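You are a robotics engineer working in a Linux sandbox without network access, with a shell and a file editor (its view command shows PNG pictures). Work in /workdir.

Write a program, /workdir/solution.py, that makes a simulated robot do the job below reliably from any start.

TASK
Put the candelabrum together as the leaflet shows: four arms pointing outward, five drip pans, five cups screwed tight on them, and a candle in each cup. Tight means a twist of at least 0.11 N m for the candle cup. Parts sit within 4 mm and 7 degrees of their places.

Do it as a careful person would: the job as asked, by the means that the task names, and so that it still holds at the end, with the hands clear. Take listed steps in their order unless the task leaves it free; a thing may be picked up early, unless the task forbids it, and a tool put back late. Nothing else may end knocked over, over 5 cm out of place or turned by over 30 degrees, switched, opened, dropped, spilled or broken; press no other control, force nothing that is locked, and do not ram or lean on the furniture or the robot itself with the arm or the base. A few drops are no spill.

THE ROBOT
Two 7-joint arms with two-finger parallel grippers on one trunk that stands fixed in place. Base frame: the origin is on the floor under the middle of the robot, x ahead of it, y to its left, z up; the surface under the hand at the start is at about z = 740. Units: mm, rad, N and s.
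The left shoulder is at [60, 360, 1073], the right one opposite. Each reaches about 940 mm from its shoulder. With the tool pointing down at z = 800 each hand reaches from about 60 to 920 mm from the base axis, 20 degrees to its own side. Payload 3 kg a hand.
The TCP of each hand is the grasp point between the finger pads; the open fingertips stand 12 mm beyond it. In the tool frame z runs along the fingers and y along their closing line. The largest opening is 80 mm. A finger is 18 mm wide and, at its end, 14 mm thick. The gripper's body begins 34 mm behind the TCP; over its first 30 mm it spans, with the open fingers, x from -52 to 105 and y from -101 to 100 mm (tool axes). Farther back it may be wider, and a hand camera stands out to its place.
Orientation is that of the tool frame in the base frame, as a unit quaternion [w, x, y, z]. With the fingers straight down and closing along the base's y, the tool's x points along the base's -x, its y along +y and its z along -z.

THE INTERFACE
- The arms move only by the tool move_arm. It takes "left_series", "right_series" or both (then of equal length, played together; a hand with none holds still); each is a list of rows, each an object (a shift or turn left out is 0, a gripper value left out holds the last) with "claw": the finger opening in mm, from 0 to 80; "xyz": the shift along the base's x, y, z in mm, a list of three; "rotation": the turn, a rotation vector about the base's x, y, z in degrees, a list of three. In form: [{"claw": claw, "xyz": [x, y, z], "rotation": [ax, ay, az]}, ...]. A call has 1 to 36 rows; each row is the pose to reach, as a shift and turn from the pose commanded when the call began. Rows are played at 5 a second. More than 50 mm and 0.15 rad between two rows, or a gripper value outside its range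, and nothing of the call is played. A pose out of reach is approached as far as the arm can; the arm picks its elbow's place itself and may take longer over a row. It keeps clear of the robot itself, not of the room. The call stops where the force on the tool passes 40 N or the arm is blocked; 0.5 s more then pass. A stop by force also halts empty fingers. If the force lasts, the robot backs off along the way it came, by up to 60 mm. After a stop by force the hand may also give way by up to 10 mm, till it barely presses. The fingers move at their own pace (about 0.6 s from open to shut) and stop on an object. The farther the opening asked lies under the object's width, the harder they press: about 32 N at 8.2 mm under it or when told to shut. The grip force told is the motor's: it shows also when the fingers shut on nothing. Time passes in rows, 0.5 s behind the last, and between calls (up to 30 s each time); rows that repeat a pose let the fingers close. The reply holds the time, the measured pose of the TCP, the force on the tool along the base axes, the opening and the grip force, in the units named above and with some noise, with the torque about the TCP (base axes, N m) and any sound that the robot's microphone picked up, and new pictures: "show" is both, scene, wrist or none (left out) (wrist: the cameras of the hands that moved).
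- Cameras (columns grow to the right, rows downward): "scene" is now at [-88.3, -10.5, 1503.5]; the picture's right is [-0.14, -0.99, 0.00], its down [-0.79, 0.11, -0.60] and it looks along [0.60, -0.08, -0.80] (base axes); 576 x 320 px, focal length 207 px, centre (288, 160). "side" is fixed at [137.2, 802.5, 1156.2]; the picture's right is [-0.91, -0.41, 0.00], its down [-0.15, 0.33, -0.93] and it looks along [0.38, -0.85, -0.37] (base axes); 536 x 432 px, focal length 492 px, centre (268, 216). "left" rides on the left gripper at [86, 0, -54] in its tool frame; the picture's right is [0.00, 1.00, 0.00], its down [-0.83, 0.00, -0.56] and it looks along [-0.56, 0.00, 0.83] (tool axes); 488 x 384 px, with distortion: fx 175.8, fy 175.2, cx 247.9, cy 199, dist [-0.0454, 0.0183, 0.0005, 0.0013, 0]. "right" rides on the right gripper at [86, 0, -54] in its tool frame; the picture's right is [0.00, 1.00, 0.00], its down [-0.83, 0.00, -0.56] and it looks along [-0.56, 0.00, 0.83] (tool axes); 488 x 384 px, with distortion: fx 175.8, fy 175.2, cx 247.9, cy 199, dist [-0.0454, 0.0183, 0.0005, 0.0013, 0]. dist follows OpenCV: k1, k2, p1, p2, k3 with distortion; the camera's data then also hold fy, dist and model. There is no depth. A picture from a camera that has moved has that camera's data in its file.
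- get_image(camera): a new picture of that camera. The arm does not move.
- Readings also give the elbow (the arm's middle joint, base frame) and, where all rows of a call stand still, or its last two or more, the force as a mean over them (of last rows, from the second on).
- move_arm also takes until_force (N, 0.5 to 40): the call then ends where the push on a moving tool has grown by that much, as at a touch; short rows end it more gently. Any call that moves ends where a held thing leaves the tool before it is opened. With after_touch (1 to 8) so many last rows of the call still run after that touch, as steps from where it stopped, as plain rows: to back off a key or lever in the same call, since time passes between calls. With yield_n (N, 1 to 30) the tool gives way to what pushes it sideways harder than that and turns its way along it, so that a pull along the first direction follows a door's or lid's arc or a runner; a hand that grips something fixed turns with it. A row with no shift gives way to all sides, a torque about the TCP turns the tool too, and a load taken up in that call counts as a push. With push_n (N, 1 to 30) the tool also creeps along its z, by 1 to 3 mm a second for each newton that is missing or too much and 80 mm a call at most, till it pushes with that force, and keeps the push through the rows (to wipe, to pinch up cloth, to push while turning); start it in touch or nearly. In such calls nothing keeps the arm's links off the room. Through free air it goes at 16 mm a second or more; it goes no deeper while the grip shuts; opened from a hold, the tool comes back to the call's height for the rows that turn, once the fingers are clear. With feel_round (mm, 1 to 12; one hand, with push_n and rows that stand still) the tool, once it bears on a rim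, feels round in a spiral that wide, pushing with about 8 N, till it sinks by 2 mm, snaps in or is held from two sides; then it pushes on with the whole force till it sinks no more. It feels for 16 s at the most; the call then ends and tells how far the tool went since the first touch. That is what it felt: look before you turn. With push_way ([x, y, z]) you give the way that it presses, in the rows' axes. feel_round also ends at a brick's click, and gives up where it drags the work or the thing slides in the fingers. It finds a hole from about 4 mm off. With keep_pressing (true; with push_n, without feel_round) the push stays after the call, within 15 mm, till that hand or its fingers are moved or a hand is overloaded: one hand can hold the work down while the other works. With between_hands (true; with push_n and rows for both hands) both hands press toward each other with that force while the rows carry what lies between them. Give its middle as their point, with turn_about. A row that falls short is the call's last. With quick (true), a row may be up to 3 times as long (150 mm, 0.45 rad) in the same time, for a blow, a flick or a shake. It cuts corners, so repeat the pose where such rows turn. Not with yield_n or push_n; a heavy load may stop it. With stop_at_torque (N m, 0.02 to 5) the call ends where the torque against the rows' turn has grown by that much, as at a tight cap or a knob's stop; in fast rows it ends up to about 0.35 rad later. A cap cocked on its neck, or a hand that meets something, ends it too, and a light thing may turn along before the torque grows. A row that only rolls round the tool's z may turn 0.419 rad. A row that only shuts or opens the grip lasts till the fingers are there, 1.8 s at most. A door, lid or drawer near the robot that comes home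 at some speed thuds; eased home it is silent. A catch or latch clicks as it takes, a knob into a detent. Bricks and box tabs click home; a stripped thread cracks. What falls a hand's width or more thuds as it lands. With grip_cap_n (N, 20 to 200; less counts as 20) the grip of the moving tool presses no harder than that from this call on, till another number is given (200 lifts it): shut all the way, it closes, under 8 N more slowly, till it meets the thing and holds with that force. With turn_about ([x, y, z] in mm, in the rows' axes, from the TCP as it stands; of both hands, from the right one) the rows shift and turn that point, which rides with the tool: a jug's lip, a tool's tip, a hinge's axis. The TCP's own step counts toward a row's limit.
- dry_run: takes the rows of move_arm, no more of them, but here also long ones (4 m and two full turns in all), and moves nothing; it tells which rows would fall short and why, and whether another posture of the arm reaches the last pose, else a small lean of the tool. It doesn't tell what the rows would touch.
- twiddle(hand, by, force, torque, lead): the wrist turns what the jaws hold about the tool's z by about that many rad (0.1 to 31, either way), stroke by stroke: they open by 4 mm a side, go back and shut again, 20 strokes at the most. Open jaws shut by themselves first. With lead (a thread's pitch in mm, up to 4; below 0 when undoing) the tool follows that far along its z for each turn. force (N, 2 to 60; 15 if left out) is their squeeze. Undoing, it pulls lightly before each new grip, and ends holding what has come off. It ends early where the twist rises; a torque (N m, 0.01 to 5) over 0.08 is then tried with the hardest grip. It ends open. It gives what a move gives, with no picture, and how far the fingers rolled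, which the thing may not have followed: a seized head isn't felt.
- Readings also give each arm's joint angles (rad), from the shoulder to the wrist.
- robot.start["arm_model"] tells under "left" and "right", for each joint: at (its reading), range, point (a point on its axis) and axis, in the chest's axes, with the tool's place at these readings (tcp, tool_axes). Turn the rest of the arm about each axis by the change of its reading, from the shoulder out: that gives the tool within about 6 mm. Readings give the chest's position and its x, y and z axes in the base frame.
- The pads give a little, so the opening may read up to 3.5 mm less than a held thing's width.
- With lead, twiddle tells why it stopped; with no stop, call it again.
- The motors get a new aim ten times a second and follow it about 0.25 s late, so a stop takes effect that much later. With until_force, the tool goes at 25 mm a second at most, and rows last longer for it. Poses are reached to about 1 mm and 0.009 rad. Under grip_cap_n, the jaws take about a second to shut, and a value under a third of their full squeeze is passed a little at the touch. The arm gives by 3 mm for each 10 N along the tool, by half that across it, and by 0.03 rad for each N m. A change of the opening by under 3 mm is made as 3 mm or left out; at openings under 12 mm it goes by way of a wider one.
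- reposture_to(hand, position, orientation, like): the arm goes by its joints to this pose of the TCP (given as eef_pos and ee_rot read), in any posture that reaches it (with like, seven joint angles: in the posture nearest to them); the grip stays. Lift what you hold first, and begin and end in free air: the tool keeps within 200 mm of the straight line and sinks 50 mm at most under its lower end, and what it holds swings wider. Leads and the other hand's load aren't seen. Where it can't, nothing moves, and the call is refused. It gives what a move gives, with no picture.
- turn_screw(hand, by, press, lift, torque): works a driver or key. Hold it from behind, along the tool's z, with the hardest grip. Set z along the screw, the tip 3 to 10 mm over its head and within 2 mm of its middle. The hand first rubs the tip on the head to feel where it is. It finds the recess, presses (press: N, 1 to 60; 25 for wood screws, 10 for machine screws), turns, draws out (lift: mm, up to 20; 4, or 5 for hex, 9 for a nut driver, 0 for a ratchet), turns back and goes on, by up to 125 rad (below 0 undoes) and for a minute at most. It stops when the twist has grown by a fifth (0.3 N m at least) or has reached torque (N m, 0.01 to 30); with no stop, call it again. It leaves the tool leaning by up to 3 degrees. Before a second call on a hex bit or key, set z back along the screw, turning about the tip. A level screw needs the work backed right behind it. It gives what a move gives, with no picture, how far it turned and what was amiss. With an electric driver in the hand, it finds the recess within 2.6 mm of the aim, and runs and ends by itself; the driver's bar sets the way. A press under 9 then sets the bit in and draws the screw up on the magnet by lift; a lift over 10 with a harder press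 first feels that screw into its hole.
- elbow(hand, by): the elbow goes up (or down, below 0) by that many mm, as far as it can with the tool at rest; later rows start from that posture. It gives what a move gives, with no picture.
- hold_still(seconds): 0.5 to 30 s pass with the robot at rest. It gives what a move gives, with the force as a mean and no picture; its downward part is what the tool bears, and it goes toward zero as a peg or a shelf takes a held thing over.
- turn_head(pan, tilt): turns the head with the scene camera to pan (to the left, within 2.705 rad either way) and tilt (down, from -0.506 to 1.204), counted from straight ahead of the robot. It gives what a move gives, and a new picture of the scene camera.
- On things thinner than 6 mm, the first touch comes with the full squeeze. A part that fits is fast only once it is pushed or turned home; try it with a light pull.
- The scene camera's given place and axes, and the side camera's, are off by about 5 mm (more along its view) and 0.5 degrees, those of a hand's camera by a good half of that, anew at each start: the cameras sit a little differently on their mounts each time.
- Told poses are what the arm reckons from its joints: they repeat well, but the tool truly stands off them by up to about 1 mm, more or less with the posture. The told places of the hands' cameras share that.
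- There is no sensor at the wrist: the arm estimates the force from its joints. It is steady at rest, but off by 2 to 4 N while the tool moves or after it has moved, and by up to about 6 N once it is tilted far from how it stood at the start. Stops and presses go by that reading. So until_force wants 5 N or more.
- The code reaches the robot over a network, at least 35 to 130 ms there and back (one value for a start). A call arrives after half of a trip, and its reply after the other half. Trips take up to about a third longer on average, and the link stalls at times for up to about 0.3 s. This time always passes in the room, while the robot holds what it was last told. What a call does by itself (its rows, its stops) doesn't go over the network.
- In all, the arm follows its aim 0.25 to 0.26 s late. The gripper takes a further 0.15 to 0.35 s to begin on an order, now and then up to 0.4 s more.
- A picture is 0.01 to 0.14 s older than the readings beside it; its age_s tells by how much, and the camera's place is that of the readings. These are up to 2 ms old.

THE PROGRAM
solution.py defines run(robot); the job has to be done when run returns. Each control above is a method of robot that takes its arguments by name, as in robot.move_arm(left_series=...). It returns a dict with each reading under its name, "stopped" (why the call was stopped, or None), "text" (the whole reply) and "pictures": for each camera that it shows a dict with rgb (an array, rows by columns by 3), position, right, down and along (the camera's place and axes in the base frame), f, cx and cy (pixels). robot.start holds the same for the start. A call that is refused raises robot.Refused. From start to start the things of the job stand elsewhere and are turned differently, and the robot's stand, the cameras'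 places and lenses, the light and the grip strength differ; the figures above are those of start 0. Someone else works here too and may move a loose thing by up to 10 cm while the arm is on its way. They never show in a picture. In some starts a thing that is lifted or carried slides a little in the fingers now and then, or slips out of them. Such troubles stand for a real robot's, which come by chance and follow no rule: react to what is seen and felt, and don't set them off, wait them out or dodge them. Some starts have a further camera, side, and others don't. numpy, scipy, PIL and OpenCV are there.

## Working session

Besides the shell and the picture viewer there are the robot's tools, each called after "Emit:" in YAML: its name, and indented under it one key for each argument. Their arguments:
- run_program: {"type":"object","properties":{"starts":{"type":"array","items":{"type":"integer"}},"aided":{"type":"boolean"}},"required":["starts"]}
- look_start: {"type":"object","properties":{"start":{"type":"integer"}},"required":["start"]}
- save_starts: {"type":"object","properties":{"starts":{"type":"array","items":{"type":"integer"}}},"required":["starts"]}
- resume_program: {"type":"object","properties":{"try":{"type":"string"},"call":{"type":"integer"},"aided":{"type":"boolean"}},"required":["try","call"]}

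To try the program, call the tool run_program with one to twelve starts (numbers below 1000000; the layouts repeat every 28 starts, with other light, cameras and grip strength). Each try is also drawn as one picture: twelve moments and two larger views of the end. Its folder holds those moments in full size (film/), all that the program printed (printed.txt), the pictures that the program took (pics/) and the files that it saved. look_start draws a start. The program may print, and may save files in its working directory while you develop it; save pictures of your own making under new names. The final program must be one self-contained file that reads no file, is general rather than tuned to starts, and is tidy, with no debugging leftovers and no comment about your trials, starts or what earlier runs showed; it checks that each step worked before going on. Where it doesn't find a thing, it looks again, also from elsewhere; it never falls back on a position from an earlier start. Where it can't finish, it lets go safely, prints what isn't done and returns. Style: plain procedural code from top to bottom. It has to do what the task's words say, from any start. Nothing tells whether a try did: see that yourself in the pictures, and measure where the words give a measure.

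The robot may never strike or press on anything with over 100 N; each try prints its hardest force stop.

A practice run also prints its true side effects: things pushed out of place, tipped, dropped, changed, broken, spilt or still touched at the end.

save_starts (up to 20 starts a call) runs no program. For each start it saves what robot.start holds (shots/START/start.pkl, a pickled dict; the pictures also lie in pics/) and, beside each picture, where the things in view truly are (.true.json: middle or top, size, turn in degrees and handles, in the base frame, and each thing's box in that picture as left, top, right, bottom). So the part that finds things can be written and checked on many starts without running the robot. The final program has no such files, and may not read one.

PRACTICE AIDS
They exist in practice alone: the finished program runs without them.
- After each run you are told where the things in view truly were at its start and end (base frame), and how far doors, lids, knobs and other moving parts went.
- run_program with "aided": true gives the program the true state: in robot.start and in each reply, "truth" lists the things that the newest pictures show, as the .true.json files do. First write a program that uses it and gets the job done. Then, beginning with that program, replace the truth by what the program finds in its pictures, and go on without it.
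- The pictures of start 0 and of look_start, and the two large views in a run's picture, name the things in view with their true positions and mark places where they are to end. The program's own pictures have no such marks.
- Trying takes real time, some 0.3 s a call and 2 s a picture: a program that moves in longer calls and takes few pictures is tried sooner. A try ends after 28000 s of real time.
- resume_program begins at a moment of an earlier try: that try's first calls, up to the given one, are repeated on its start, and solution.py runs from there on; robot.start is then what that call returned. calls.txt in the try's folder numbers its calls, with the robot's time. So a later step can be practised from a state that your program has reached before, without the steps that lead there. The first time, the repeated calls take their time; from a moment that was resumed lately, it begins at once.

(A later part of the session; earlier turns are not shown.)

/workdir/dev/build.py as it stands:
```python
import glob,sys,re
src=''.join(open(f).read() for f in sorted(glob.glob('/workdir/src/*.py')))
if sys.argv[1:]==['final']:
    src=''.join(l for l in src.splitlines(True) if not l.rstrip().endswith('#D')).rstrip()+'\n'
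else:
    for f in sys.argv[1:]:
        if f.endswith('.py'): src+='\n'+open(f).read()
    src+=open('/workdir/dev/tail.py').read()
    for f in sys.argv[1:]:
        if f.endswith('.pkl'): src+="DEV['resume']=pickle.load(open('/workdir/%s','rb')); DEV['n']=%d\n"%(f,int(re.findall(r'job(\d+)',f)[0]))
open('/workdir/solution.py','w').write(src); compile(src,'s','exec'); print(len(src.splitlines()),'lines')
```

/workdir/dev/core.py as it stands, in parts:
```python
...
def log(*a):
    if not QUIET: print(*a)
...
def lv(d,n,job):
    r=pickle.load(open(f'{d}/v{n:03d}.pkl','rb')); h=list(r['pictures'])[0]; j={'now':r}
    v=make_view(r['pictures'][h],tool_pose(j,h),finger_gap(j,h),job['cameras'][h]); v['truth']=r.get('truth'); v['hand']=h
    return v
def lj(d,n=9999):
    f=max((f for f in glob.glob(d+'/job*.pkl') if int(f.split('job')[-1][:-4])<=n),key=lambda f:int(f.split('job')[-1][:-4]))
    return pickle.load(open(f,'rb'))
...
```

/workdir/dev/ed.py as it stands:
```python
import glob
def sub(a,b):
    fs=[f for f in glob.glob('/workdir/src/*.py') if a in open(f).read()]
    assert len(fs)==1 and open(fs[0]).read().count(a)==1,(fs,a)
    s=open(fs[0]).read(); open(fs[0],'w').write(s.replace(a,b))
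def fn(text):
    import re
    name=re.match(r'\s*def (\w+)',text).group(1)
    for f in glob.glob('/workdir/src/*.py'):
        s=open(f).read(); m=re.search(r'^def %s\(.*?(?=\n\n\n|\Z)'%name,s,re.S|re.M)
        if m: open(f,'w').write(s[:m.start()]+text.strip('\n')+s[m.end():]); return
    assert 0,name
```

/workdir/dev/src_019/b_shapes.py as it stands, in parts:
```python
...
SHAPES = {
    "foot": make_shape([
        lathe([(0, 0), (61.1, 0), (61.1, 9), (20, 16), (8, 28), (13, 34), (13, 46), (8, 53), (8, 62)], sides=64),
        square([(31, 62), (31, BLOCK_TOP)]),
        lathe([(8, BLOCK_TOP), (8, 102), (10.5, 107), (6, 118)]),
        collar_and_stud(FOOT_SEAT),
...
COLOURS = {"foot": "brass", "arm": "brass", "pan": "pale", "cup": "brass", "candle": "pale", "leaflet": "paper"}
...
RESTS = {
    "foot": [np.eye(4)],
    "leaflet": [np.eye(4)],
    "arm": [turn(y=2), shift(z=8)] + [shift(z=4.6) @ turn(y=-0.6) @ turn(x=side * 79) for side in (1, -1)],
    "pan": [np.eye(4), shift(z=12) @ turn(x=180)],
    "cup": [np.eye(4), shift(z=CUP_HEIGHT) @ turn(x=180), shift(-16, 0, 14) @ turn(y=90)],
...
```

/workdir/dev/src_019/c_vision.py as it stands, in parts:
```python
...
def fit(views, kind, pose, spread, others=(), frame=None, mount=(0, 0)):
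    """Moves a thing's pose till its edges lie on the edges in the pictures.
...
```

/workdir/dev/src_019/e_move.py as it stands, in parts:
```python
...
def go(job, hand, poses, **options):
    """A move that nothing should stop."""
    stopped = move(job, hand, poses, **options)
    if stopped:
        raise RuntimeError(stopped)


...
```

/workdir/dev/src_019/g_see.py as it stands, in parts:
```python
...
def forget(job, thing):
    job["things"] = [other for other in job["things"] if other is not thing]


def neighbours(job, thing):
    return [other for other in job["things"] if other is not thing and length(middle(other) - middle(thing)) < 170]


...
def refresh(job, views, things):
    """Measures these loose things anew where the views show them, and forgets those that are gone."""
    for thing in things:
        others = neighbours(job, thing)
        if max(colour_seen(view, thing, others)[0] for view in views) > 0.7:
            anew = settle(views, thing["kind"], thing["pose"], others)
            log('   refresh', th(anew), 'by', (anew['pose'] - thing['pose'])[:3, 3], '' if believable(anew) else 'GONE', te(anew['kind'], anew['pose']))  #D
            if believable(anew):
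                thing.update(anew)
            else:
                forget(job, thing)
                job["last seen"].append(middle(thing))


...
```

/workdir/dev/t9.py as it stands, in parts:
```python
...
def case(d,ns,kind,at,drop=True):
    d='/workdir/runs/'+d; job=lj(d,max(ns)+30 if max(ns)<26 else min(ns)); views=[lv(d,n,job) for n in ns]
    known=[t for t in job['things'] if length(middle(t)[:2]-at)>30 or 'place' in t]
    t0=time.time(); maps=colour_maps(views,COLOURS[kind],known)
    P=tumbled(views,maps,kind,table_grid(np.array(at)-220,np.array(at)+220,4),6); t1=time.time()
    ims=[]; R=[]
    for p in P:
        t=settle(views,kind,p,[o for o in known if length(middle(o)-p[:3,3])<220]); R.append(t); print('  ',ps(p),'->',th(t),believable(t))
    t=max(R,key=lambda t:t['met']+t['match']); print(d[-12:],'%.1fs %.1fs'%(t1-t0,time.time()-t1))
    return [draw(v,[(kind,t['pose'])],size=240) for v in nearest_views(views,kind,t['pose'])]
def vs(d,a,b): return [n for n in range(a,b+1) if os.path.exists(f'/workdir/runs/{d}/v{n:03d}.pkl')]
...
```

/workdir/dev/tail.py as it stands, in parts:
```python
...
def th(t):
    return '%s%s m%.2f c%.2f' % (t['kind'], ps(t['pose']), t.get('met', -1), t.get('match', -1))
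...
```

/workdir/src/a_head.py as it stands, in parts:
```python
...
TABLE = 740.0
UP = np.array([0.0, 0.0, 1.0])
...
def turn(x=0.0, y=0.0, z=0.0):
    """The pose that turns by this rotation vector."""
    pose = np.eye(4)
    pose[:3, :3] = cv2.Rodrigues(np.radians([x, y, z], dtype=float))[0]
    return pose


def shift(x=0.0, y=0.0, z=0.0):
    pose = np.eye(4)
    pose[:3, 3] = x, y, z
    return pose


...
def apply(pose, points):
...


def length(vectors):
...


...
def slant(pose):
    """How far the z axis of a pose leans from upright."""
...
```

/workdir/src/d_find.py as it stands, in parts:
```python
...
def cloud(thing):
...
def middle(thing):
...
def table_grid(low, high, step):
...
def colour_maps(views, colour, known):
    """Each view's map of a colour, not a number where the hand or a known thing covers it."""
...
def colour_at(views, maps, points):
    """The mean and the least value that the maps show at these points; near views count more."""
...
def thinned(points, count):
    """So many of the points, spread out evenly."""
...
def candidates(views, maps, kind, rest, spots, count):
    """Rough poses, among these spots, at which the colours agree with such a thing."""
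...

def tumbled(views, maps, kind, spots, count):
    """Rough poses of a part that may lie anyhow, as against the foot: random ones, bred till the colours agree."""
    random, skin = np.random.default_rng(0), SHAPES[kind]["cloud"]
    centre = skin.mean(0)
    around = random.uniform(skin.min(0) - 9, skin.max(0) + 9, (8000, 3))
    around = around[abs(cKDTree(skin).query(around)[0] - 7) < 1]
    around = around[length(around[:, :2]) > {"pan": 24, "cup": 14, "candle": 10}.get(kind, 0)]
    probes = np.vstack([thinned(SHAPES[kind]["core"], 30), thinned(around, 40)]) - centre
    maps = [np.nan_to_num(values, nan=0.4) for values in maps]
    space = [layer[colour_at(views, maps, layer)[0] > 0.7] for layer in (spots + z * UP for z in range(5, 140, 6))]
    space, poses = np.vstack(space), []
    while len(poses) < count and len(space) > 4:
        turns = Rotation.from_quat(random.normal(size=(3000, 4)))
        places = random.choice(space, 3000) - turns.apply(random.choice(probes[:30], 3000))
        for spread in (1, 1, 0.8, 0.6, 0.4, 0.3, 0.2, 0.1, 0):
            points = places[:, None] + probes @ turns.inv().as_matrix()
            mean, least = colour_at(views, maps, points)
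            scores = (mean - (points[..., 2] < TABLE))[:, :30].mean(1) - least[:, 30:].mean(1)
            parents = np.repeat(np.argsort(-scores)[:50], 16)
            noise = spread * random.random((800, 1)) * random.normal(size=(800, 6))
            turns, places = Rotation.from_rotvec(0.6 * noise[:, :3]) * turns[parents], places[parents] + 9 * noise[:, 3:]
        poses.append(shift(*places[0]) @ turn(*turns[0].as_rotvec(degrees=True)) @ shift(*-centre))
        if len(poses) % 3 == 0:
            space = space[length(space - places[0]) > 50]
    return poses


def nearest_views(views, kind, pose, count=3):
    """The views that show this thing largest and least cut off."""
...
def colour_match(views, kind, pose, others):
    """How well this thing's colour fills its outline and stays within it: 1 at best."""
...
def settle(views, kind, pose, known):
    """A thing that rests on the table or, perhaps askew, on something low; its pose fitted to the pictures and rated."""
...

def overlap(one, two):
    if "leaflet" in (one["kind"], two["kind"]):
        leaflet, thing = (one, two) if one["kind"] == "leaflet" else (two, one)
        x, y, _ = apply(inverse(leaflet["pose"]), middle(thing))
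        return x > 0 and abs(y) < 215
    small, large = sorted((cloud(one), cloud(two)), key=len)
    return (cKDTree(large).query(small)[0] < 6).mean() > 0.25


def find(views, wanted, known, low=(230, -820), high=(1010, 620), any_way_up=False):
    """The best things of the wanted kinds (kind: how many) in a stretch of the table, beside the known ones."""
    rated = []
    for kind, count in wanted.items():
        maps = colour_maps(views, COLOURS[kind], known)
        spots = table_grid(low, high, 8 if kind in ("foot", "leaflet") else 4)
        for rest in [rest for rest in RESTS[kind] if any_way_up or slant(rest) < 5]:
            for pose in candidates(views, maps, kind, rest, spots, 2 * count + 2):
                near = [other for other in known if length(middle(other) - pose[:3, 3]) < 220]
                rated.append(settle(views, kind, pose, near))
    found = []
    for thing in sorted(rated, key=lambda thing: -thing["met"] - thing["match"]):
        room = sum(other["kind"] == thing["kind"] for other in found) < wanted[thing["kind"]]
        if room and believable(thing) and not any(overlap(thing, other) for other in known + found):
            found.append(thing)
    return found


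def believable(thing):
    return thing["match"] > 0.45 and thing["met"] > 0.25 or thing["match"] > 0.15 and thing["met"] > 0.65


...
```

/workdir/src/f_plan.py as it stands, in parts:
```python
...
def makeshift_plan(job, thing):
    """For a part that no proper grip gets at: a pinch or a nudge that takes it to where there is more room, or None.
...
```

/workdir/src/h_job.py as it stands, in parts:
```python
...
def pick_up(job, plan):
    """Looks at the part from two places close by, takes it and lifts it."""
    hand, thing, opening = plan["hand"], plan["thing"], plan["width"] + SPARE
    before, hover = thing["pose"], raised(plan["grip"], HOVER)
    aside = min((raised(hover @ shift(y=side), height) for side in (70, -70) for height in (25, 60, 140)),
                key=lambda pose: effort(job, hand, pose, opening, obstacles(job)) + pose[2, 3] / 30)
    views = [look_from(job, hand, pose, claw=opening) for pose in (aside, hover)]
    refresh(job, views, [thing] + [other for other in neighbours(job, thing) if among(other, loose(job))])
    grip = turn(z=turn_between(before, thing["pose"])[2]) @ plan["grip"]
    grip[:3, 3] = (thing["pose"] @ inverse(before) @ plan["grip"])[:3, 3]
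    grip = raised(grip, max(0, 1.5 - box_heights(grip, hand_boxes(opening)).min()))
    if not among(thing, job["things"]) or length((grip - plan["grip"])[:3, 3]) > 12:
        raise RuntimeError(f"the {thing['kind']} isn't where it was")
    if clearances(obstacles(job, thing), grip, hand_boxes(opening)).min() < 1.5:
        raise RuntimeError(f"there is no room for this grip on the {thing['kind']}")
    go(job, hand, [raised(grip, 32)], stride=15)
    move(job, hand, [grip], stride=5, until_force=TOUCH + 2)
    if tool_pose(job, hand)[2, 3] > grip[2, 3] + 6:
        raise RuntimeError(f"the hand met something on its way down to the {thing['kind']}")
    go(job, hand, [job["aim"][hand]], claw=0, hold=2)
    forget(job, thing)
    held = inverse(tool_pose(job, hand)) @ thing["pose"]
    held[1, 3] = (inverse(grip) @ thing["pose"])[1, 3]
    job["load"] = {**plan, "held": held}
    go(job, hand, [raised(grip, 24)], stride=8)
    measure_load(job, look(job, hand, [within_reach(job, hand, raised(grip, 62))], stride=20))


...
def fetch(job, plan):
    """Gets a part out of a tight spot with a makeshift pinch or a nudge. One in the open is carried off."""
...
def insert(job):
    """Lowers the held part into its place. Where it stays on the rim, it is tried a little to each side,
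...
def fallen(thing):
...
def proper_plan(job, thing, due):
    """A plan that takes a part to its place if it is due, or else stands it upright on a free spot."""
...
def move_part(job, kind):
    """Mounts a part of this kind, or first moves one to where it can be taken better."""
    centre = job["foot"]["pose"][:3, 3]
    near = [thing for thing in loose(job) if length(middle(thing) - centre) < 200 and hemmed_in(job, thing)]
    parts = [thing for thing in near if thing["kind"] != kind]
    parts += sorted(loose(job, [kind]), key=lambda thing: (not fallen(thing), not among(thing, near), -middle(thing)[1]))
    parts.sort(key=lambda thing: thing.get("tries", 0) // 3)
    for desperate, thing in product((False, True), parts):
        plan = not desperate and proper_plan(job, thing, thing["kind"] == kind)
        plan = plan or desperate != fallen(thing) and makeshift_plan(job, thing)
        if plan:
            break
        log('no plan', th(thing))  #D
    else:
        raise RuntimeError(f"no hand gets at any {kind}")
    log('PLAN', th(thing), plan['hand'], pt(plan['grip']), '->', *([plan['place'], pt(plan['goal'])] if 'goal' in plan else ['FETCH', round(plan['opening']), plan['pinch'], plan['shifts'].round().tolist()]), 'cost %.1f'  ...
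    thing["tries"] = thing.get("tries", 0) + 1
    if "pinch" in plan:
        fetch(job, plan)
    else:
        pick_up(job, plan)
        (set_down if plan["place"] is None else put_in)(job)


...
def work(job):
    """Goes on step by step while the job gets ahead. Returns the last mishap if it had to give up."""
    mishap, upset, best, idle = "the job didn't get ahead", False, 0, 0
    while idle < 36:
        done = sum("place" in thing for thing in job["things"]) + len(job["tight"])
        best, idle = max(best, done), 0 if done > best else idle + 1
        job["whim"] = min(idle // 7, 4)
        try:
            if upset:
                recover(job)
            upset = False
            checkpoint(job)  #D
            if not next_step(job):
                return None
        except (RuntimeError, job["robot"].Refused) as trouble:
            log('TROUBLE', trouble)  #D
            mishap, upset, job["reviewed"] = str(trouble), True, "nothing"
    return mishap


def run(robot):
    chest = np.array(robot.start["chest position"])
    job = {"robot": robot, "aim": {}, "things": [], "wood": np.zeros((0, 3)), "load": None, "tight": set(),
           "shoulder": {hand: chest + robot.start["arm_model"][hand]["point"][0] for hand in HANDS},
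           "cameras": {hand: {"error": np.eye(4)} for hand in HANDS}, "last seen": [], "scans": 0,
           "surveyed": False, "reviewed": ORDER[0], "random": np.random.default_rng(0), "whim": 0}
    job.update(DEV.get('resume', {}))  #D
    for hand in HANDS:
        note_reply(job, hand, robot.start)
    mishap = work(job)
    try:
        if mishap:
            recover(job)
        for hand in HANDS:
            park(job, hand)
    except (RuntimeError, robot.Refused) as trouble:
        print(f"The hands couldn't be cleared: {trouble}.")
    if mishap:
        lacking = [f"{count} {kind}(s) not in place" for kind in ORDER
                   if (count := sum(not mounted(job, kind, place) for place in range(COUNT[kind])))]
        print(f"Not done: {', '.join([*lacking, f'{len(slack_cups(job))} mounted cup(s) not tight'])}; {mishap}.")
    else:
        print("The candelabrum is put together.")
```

View /workdir/view/a.png

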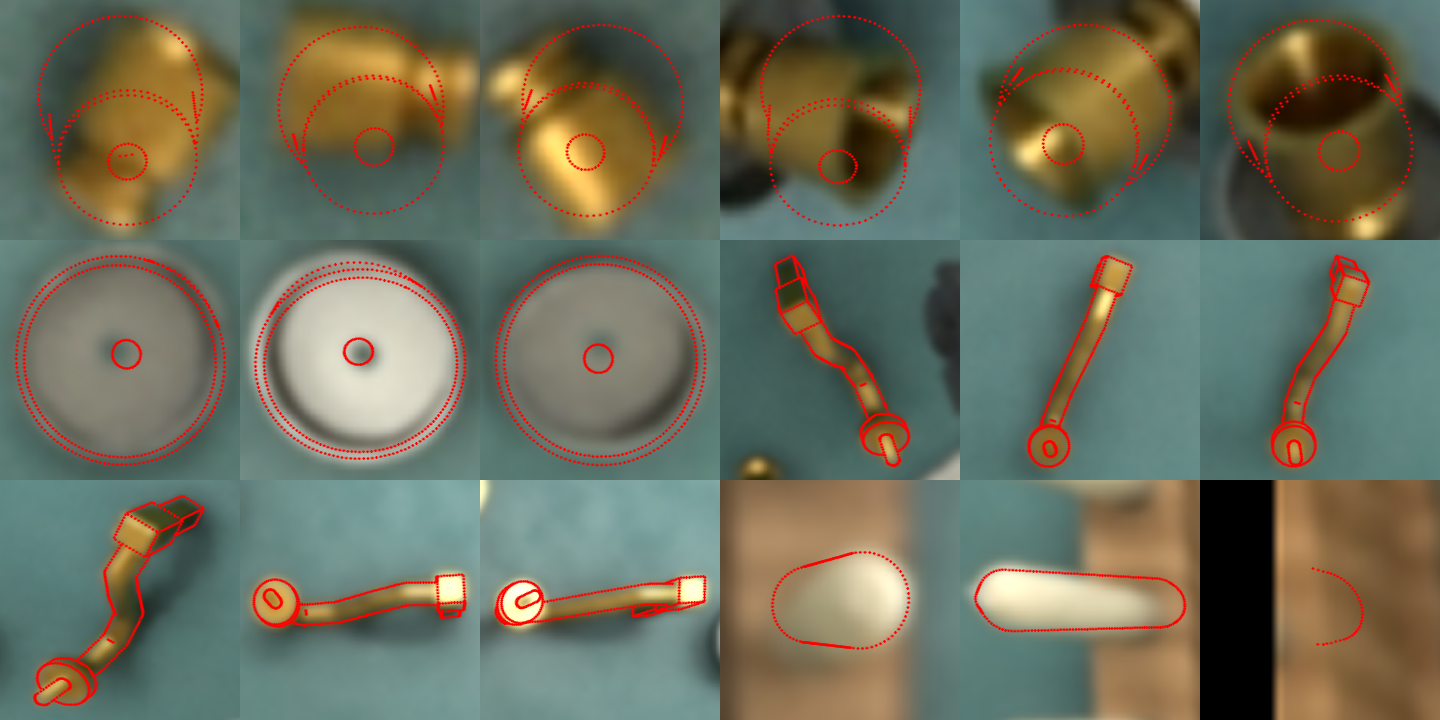

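```bash
cd /workdir/dev; cat > e9.py <<'E'
from ed import *
fn('''
def tumbled(views, maps, kind, spots, count):
    """Poses of a part that may lie anyhow, as against the foot: random ones, bred till the colours agree."""
    random, skin = np.random.default_rng(0), SHAPES[kind]["cloud"]
    centre = skin.mean(0)
    around = random.uniform(skin.min(0) - 6, skin.max(0) + 6, (8000, 3))
    around = around[abs(cKDTree(skin).query(around)[0] - 4.5) < 1]
    around = around[length(around[:, :2]) > {"pan": 24, "cup": 11, "candle": 8}.get(kind, 0)]
    probes = np.vstack([thinned(0.6 * skin + 0.4 * SHAPES[kind]["core"], 40), thinned(around, 60)]) - centre
    maps = [np.nan_to_num(values, nan=0.45) for values in maps]
    space = [layer[colour_at(views, maps, layer)[0] > 0.7] for layer in (spots + z * UP for z in range(5, 140, 6))]
    space, poses = np.vstack(space), []
    while len(poses) < count and len(space) > 4:
        turns = Rotation.from_quat(random.normal(size=(3000, 4)))
        places = random.choice(space, 3000) - turns.apply(random.choice(probes[:40], 3000))
        for spread in (1, 1, 1, 0.8, 0.6, 0.4, 0.3, 0.2, 0.1, 0):
            points = places[:, None] + probes @ turns.inv().as_matrix()
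            mean, least = colour_at(views, maps, points)
            scores = ((mean + least) / 2 - (points[..., 2] < TABLE))[:, :40].mean(1) - least[:, 40:].mean(1)
            parents = np.repeat(np.argsort(-scores)[:50], 16)
            noise = spread * random.random((800, 2)).repeat(3, 1) ** 2 * random.normal(size=(800, 6))
            turns, places = Rotation.from_rotvec(noise[:, :3]) * turns[parents], places[parents] + 10 * noise[:, 3:]
        poses.append(shift(*places[0]) @ turn(*turns[0].as_rotvec(degrees=True)) @ shift(*-centre))
        if len(poses) % 3 == 0:
            space = space[length(space - places[0]) > 50]
    return poses
''')
sub('''def overlap(''','''def settle_anyhow(views, kind, pose, known):
    """The same for a part whose turn is only roughly known; it may also lie end for end."""
    views, bodies, centre = nearest_views(views, kind, pose), list(map(body, known)), SHAPES[kind]["cloud"].mean(0)
    fits = []
    for guess in (pose, pose @ shift(*centre) @ turn(y=180) @ shift(*-centre)):
        for spread in (12, 6):
            guess, met = fit(views, kind, guess, [4, 4, 4] + [spread] * 3, bodies, shift(*apply(guess, centre)))
        fits.append({"kind": kind, "pose": guess, "met": met, "match": colour_match(views, kind, guess, bodies)})
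    return max(fits, key=lambda thing: thing["met"] + thing["match"])


def overlap(''')
E
python3 e9.py; sed -i 's/t=settle(views/t=settle_anyhow(views/' t9.py; OMP_NUM_THREADS=1 timeout 550 python3 t9.py
```

```text
   (556.9 -255.6 753.2 yaw -59.6 sl 84.9) -> cup(555.6 -252.3 754.8 yaw -62.7 sl 82.1) m0.49 c0.74 True
   (557.4 -255.1 752.2 yaw 112.9 sl 77.1) -> cup(555.8 -252.6 754.1 yaw 116.2 sl 82.0) m0.50 c0.76 True
   (557.8 -255.8 751.5 yaw -63.0 sl 82.5) -> cup(556.1 -252.8 753.6 yaw -61.5 sl 82.8) m0.50 c0.78 True
s/013_start2 1.3s 1.8s
   (486.0 -155.7 767.8 yaw 167.3 sl 84.2) -> cup(488.1 -158.3 768.7 yaw 161.4 sl 88.3) m0.45 c0.79 True
   (486.2 -154.9 769.4 yaw 164.8 sl 82.1) -> cup(485.8 -157.7 758.8 yaw 156.8 sl 57.2) m0.58 c0.90 True
   (485.2 -155.8 767.4 yaw -7.9 sl 72.7) -> cup(485.8 -157.6 759.0 yaw -10.0 sl 57.5) m0.58 c0.91 True
   (576.8 -153.8 744.9 yaw -11.1 sl 34.9) -> cup(580.4 -148.6 733.8 yaw -11.3 sl 36.3) m0.34 c0.26 False
   (585.5 -163.7 749.3 yaw 78.1 sl 68.0) -> cup(562.3 -155.5 753.6 yaw -95.8 sl 124.2) m0.39 c0.37 False
   (547.1 -157.3 757.9 yaw -95.7 sl 76.6) -> cup(546.8 -151.3 762.8 yaw -91.8 sl 82.6) m0.42 c0.16 False
s/015_start7 2.3s 4.0s
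   (638.2 197.8 762.1 yaw 79.0 sl 178.8) -> pan(640.2 199.0 739.2 yaw -102.2 sl 2.0) m0.62 c0.95 True
   (637.9 197.6 760.3 yaw 89.0 sl 173.9) -> pan(640.2 198.9 739.2 yaw -90.8 sl 2.0) m0.61 c0.96 True
   (636.3 195.3 761.0 yaw 8.4 sl 157.4) -> pan(640.2 199.0 739.2 yaw -170.1 sl 2.1) m0.62 c0.95 True
   (639.9 199.9 750.5 yaw 112.6 sl 27.4) -> pan(640.1 199.0 739.2 yaw 107.9 sl 2.0) m0.62 c0.96 True
   (637.9 196.9 759.5 yaw 62.2 sl 31.7) -> pan(640.2 199.0 739.2 yaw 59.9 sl 1.8) m0.62 c0.95 True
   (632.0 191.6 771.7 yaw -114.1 sl 137.4) -> pan(640.2 199.0 739.1 yaw 64.0 sl 3.5) m0.61 c0.96 True
s/014_start4 2.4s 3.9s
   (600.6 -167.6 743.3 yaw -19.0 sl 3.8) -> arm(601.5 -167.4 742.0 yaw -18.7 sl 1.5) m0.52 c0.81 True
   (684.7 -198.3 777.2 yaw 159.9 sl 174.9) -> arm(685.2 -201.2 778.7 yaw 158.6 sl 171.6) m0.36 c0.67 True
   (603.3 -167.3 742.6 yaw -18.9 sl 3.2) -> arm(601.5 -167.4 742.1 yaw -18.8 sl 1.5) m0.52 c0.81 True
   (604.0 -165.9 741.7 yaw -19.7 sl 4.3) -> arm(601.5 -167.4 742.1 yaw -18.7 sl 1.5) m0.52 c0.81 True
   (601.2 -167.7 742.8 yaw -19.6 sl 2.5) -> arm(601.4 -167.4 742.1 yaw -18.8 sl 1.5) m0.52 c0.81 True
   (602.1 -168.3 742.8 yaw -18.1 sl 2.8) -> arm(601.5 -167.4 742.0 yaw -18.7 sl 1.5) m0.52 c0.81 True
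s/016_start0 6.5s 5.2s
   (358.5 -213.8 741.7 yaw -84.2 sl 9.3) -> arm(362.7 -212.8 741.9 yaw -86.6 sl 1.8) m0.51 c0.76 True
   (362.0 -213.6 748.2 yaw 23.7 sl 83.4) -> arm(394.8 -241.6 846.2 yaw -175.6 sl 89.3) m0.28 c0.21 False
   (372.9 -303.4 777.5 yaw 92.6 sl 168.9) -> arm(372.3 -298.8 781.1 yaw 99.0 sl 176.0) m0.37 c0.60 True
   (362.4 -209.2 743.4 yaw -87.4 sl 5.8) -> arm(362.9 -212.8 741.9 yaw -86.6 sl 1.7) m0.51 c0.76 True
   (358.4 -214.9 741.0 yaw -82.4 sl 7.9) -> arm(362.8 -212.8 741.9 yaw -86.6 sl 1.7) m0.51 c0.76 True
   (362.7 -208.0 750.7 yaw -84.1 sl 5.5) -> arm(363.0 -212.7 741.9 yaw -86.5 sl 1.6) m0.51 c0.76 True
s/016_start0 6.3s 5.0s
   (435.7 -466.1 772.1 yaw 91.5 sl 1.1) -> candle(441.6 -474.7 862.0 yaw -88.5 sl 170.1) m0.37 c0.45 True
   (432.4 -464.8 760.8 yaw 69.3 sl 3.4) -> candle(437.2 -466.3 746.2 yaw 67.8 sl 1.6) m0.53 c0.61 True
   (435.9 -463.2 847.6 yaw -97.9 sl 178.3) -> candle(437.3 -466.2 746.3 yaw 85.2 sl 1.8) m0.53 c0.62 True
   (331.9 -314.9 886.5 yaw 67.1 sl 141.5) -> candle(287.4 -286.0 808.2 yaw -111.6 sl 33.8) m0.26 c0.35 False
   (259.0 -454.2 757.6 yaw 172.3 sl 89.4) -> candle(258.6 -449.7 757.9 yaw -101.2 sl 95.6) m0.27 c0.38 False
   (621.5 -673.3 877.2 yaw 85.0 sl 91.1) -> candle(694.6 -675.5 877.9 yaw -91.4 sl 89.2) m0.30 c0.40 False
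s/016_start0 6.5s 2.2s
```

```bash
cd /workdir/dev; cat > e10.py <<'E'
from ed import *
fn('''
def settle_anyhow(views, kind, pose, known):
    """The same for a part whose turn is only roughly known; it may also lie end for end."""
    views, bodies, centre = nearest_views(views, kind, pose), list(map(body, known)), SHAPES[kind]["cloud"].mean(0)
    fits = []
    for guess in (pose, pose @ shift(*centre) @ turn(y=180) @ shift(*-centre)):
        for spread in (12, 6):
            guess, met = fit(views, kind, guess, [4, 4, 4] + [spread] * 3, bodies, shift(*apply(guess, centre)))
        sound = met > 0.38 and apply(guess, SHAPES[kind]["cloud"])[:, 2].min() > TABLE - 4
        fits.append({"kind": kind, "pose": guess, "met": sound * (met - 0.04),
                     "match": sound * colour_match(views, kind, guess, bodies)})
    return max(fits, key=rating)


def rating(thing):
    return thing["met"] + thing["match"]
''')
fn('''
def find(views, wanted, known, low=(230, -820), high=(1010, 620), any_way_up=False):
    """The best things of the wanted kinds (kind: how many) in a stretch of the table, beside the known ones."""
    rated = []
    for kind, count in wanted.items():
        maps = colour_maps(views, COLOURS[kind], known)
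        spots = table_grid(low, high, 8 if kind in ("foot", "leaflet") else 4)
        guesses = [(settle, pose) for rest in RESTS[kind] if any_way_up or slant(rest) < 5
                   for pose in candidates(views, maps, kind, rest, spots, 2 * count + 2)]
        if any_way_up:
            guesses += [(settle_anyhow, pose) for pose in tumbled(views, maps, kind, spots[::3], 3 * count + 6)]
        for refine, pose in guesses:
            near = [other for other in known if length(middle(other) - pose[:3, 3]) < 220]
            rated.append(refine(views, kind, pose, near))
    found = []
    for thing in sorted(rated, key=rating, reverse=True):
        room = sum(other["kind"] == thing["kind"] for other in found) < wanted[thing["kind"]]
        if room and believable(thing) and not any(overlap(thing, other) for other in known + found):
            found.append(thing)
    return found
''')
sub('''            anew = settle(views, thing["kind"], thing["pose"], others)
''','''            anew = settle(views, thing["kind"], thing["pose"], others)
            if anew["met"] < 0.45 and believable(anew) and len(views) > 1:
                centre = middle(anew)[:2]
                better = find(views, {thing["kind"]: 1}, others, centre - 50, centre + 50, any_way_up=True)
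                log('   doubtful', th(anew), [th(t) for t in better])  #D
                anew = max([anew] + [other for other in better if rating(other) > rating(anew) + 0.08], key=rating)
''')
sub('''        raise RuntimeError(f"the hand met something on its way down to the {thing['kind']}")
    go(job, hand, [job["aim"][hand]], claw=0, hold=2)
    forget(job, thing)
''','''        lose_sight(job, thing)
        raise RuntimeError(f"the hand met something on its way down to the {thing['kind']}")
    go(job, hand, [job["aim"][hand]], claw=0, hold=2)
    forget(job, thing)
''')
sub('''                forget(job, thing)
                job["last seen"].append(middle(thing))
''','''                lose_sight(job, thing)
''')
sub('''def neighbours(''','''def lose_sight(job, thing):
    forget(job, thing)
    job["last seen"].append(middle(thing))


def neighbours(''')
sub('''    for desperate, thing in product((False, True), parts):
        plan = not desperate and proper_plan(job, thing, thing["kind"] == kind)
        plan = plan or desperate != fallen(thing) and makeshift_plan(job, thing)
''','''    clumsy = job["fumbles"] > 2 and job["fumbles"] % 2
    for desperate, thing in product((False, True), parts):
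        plan = desperate == clumsy and proper_plan(job, thing, thing["kind"] == kind)
        plan = plan or desperate != (clumsy or fallen(thing)) and makeshift_plan(job, thing)
''')
sub('''    if "pinch" in plan:
        fetch(job, plan)
    else:
        pick_up(job, plan)
''','''    job["fumbles"] += 1
    if "pinch" in plan:
        fetch(job, plan)
    else:
        pick_up(job, plan)
        job["fumbles"] = 0
''')
sub('''"whim": 0}''','''"whim": 0, "fumbles": 0}''')
sub("while idle < 36:","while idle < 60:")
sub("min(idle // 7, 4)","min(idle // 9, 4)")
E
python3 e10.py; python3 - <<'E'
import sys; sys.path.insert(0,'/workdir/dev')
from t9 import *
for d,a,b,kind,at in [('013_start2',105,107,'cup',(561,-260)),('015_start7',233,235,'cup',(482,-156)),('015_start7',249,251,'cup',(504,-259))]:
    ns=vs(d,a,b); D='/workdir/runs/'+d; job=lj(D,a); views=[lv(D,n,job) for n in ns]; known=[t for t in job['things'] if length(middle(t)[:2]-at)>30 or 'place' in t]
    t0=time.time(); print([th(t) for t in find(views,{kind:1},known,np.array(at)-220,np.array(at)+220,True)],time.time()-t0)
D='/workdir/runs/016_start0'; job=lj(D,484); views=[lv(D,n,job) for n in vs('016_start0',485,495)]
t0=time.time(); print([th(t) for t in find(views,{'pan':1,'arm':1,'cup':1,'candle':1},job['things'],any_way_up=True)],time.time()-t0)
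E
```

```text
['cup(555.6 -252.4 754.5 yaw -61.1 sl 81.8) m0.46 c0.74'] 7.311880350112915
['cup(485.6 -157.4 759.4 yaw 164.2 sl 57.8) m0.54 c0.91'] 15.111123323440552
['cup(527.6 -221.0 752.6 yaw -121.8 sl 84.8) m0.46 c0.59'] 15.003068923950195
['cup(579.2 -208.9 867.8 yaw 44.7 sl 162.0) m0.38 c0.64'] 73.41112446784973
```

```bash
cd /workdir/dev; cat > e11.py <<'E'
from ed import *
sub('''        sound = met > 0.38 and apply(guess, SHAPES[kind]["cloud"])[:, 2].min() > TABLE - 4
''','''        points = apply(guess, SHAPES[kind]["cloud"])
        borne = points[:, 2].min() < TABLE + 30 or any(cKDTree(cloud(other)).query(points)[0].min() < 5 for other in known)
        sound = met > 0.38 and borne and points[:, 2].min() > TABLE - 4
''')
sub('''    clumsy = job["fumbles"] > 2 and job["fumbles"] % 2
    for desperate, thing in product((False, True), parts):
''','''    for desperate, thing in product((False, True), parts):
        clumsy = sum(length(middle(thing) - spot) < 40 for spot in job["fumbles"]) > 2
''')
sub('''    job["fumbles"] += 1
    if "pinch" in plan:
        fetch(job, plan)
    else:
        pick_up(job, plan)
        job["fumbles"] = 0
''','''    if "pinch" in plan:
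        job["fumbles"].clear()
        fetch(job, plan)
    else:
        job["fumbles"].append(middle(thing))
        pick_up(job, plan)
        job["fumbles"].pop()
''')
sub('"fumbles": 0}','"fumbles": []}')
E
python3 e11.py; cd ..; python3 dev/build.py dev/x_drop.py; sed -n '/^def move_part/,/^def slack/p' src/h_job.py
```

```text
1778 lines
def move_part(job, kind):
    """Mounts a part of this kind, or first moves one to where it can be taken better."""
    centre = job["foot"]["pose"][:3, 3]
    near = [thing for thing in loose(job) if length(middle(thing) - centre) < 200 and hemmed_in(job, thing)]
    parts = [thing for thing in near if thing["kind"] != kind]
    parts += sorted(loose(job, [kind]), key=lambda thing: (not fallen(thing), not among(thing, near), -middle(thing)[1]))
    parts.sort(key=lambda thing: thing.get("tries", 0) // 3)
    for desperate, thing in product((False, True), parts):
        clumsy = sum(length(middle(thing) - spot) < 40 for spot in job["fumbles"]) > 2
        plan = desperate == clumsy and proper_plan(job, thing, thing["kind"] == kind)
        plan = plan or desperate != (clumsy or fallen(thing)) and makeshift_plan(job, thing)
        if plan:
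            break
        log('no plan', th(thing))  #D
    else:
        raise RuntimeError(f"no hand gets at any {kind}")
    log('PLAN', th(thing), plan['hand'], pt(plan['grip']), '->', *([plan['place'], pt(plan['goal'])] if 'goal' in plan else ['FETCH', round(plan['opening']), plan['pinch'], plan['shifts'].round().tolist()]), 'cost %.1f' % plan['cost'])  #D
    thing["tries"] = thing.get("tries", 0) + 1
    if "pinch" in plan:
        job["fumbles"].clear()
        fetch(job, plan)
    else:
        job["fumbles"].append(middle(thing))
        pick_up(job, plan)
        job["fumbles"].pop()
        (set_down if plan["place"] is None else put_in)(job)


def slack_cups(job):
```

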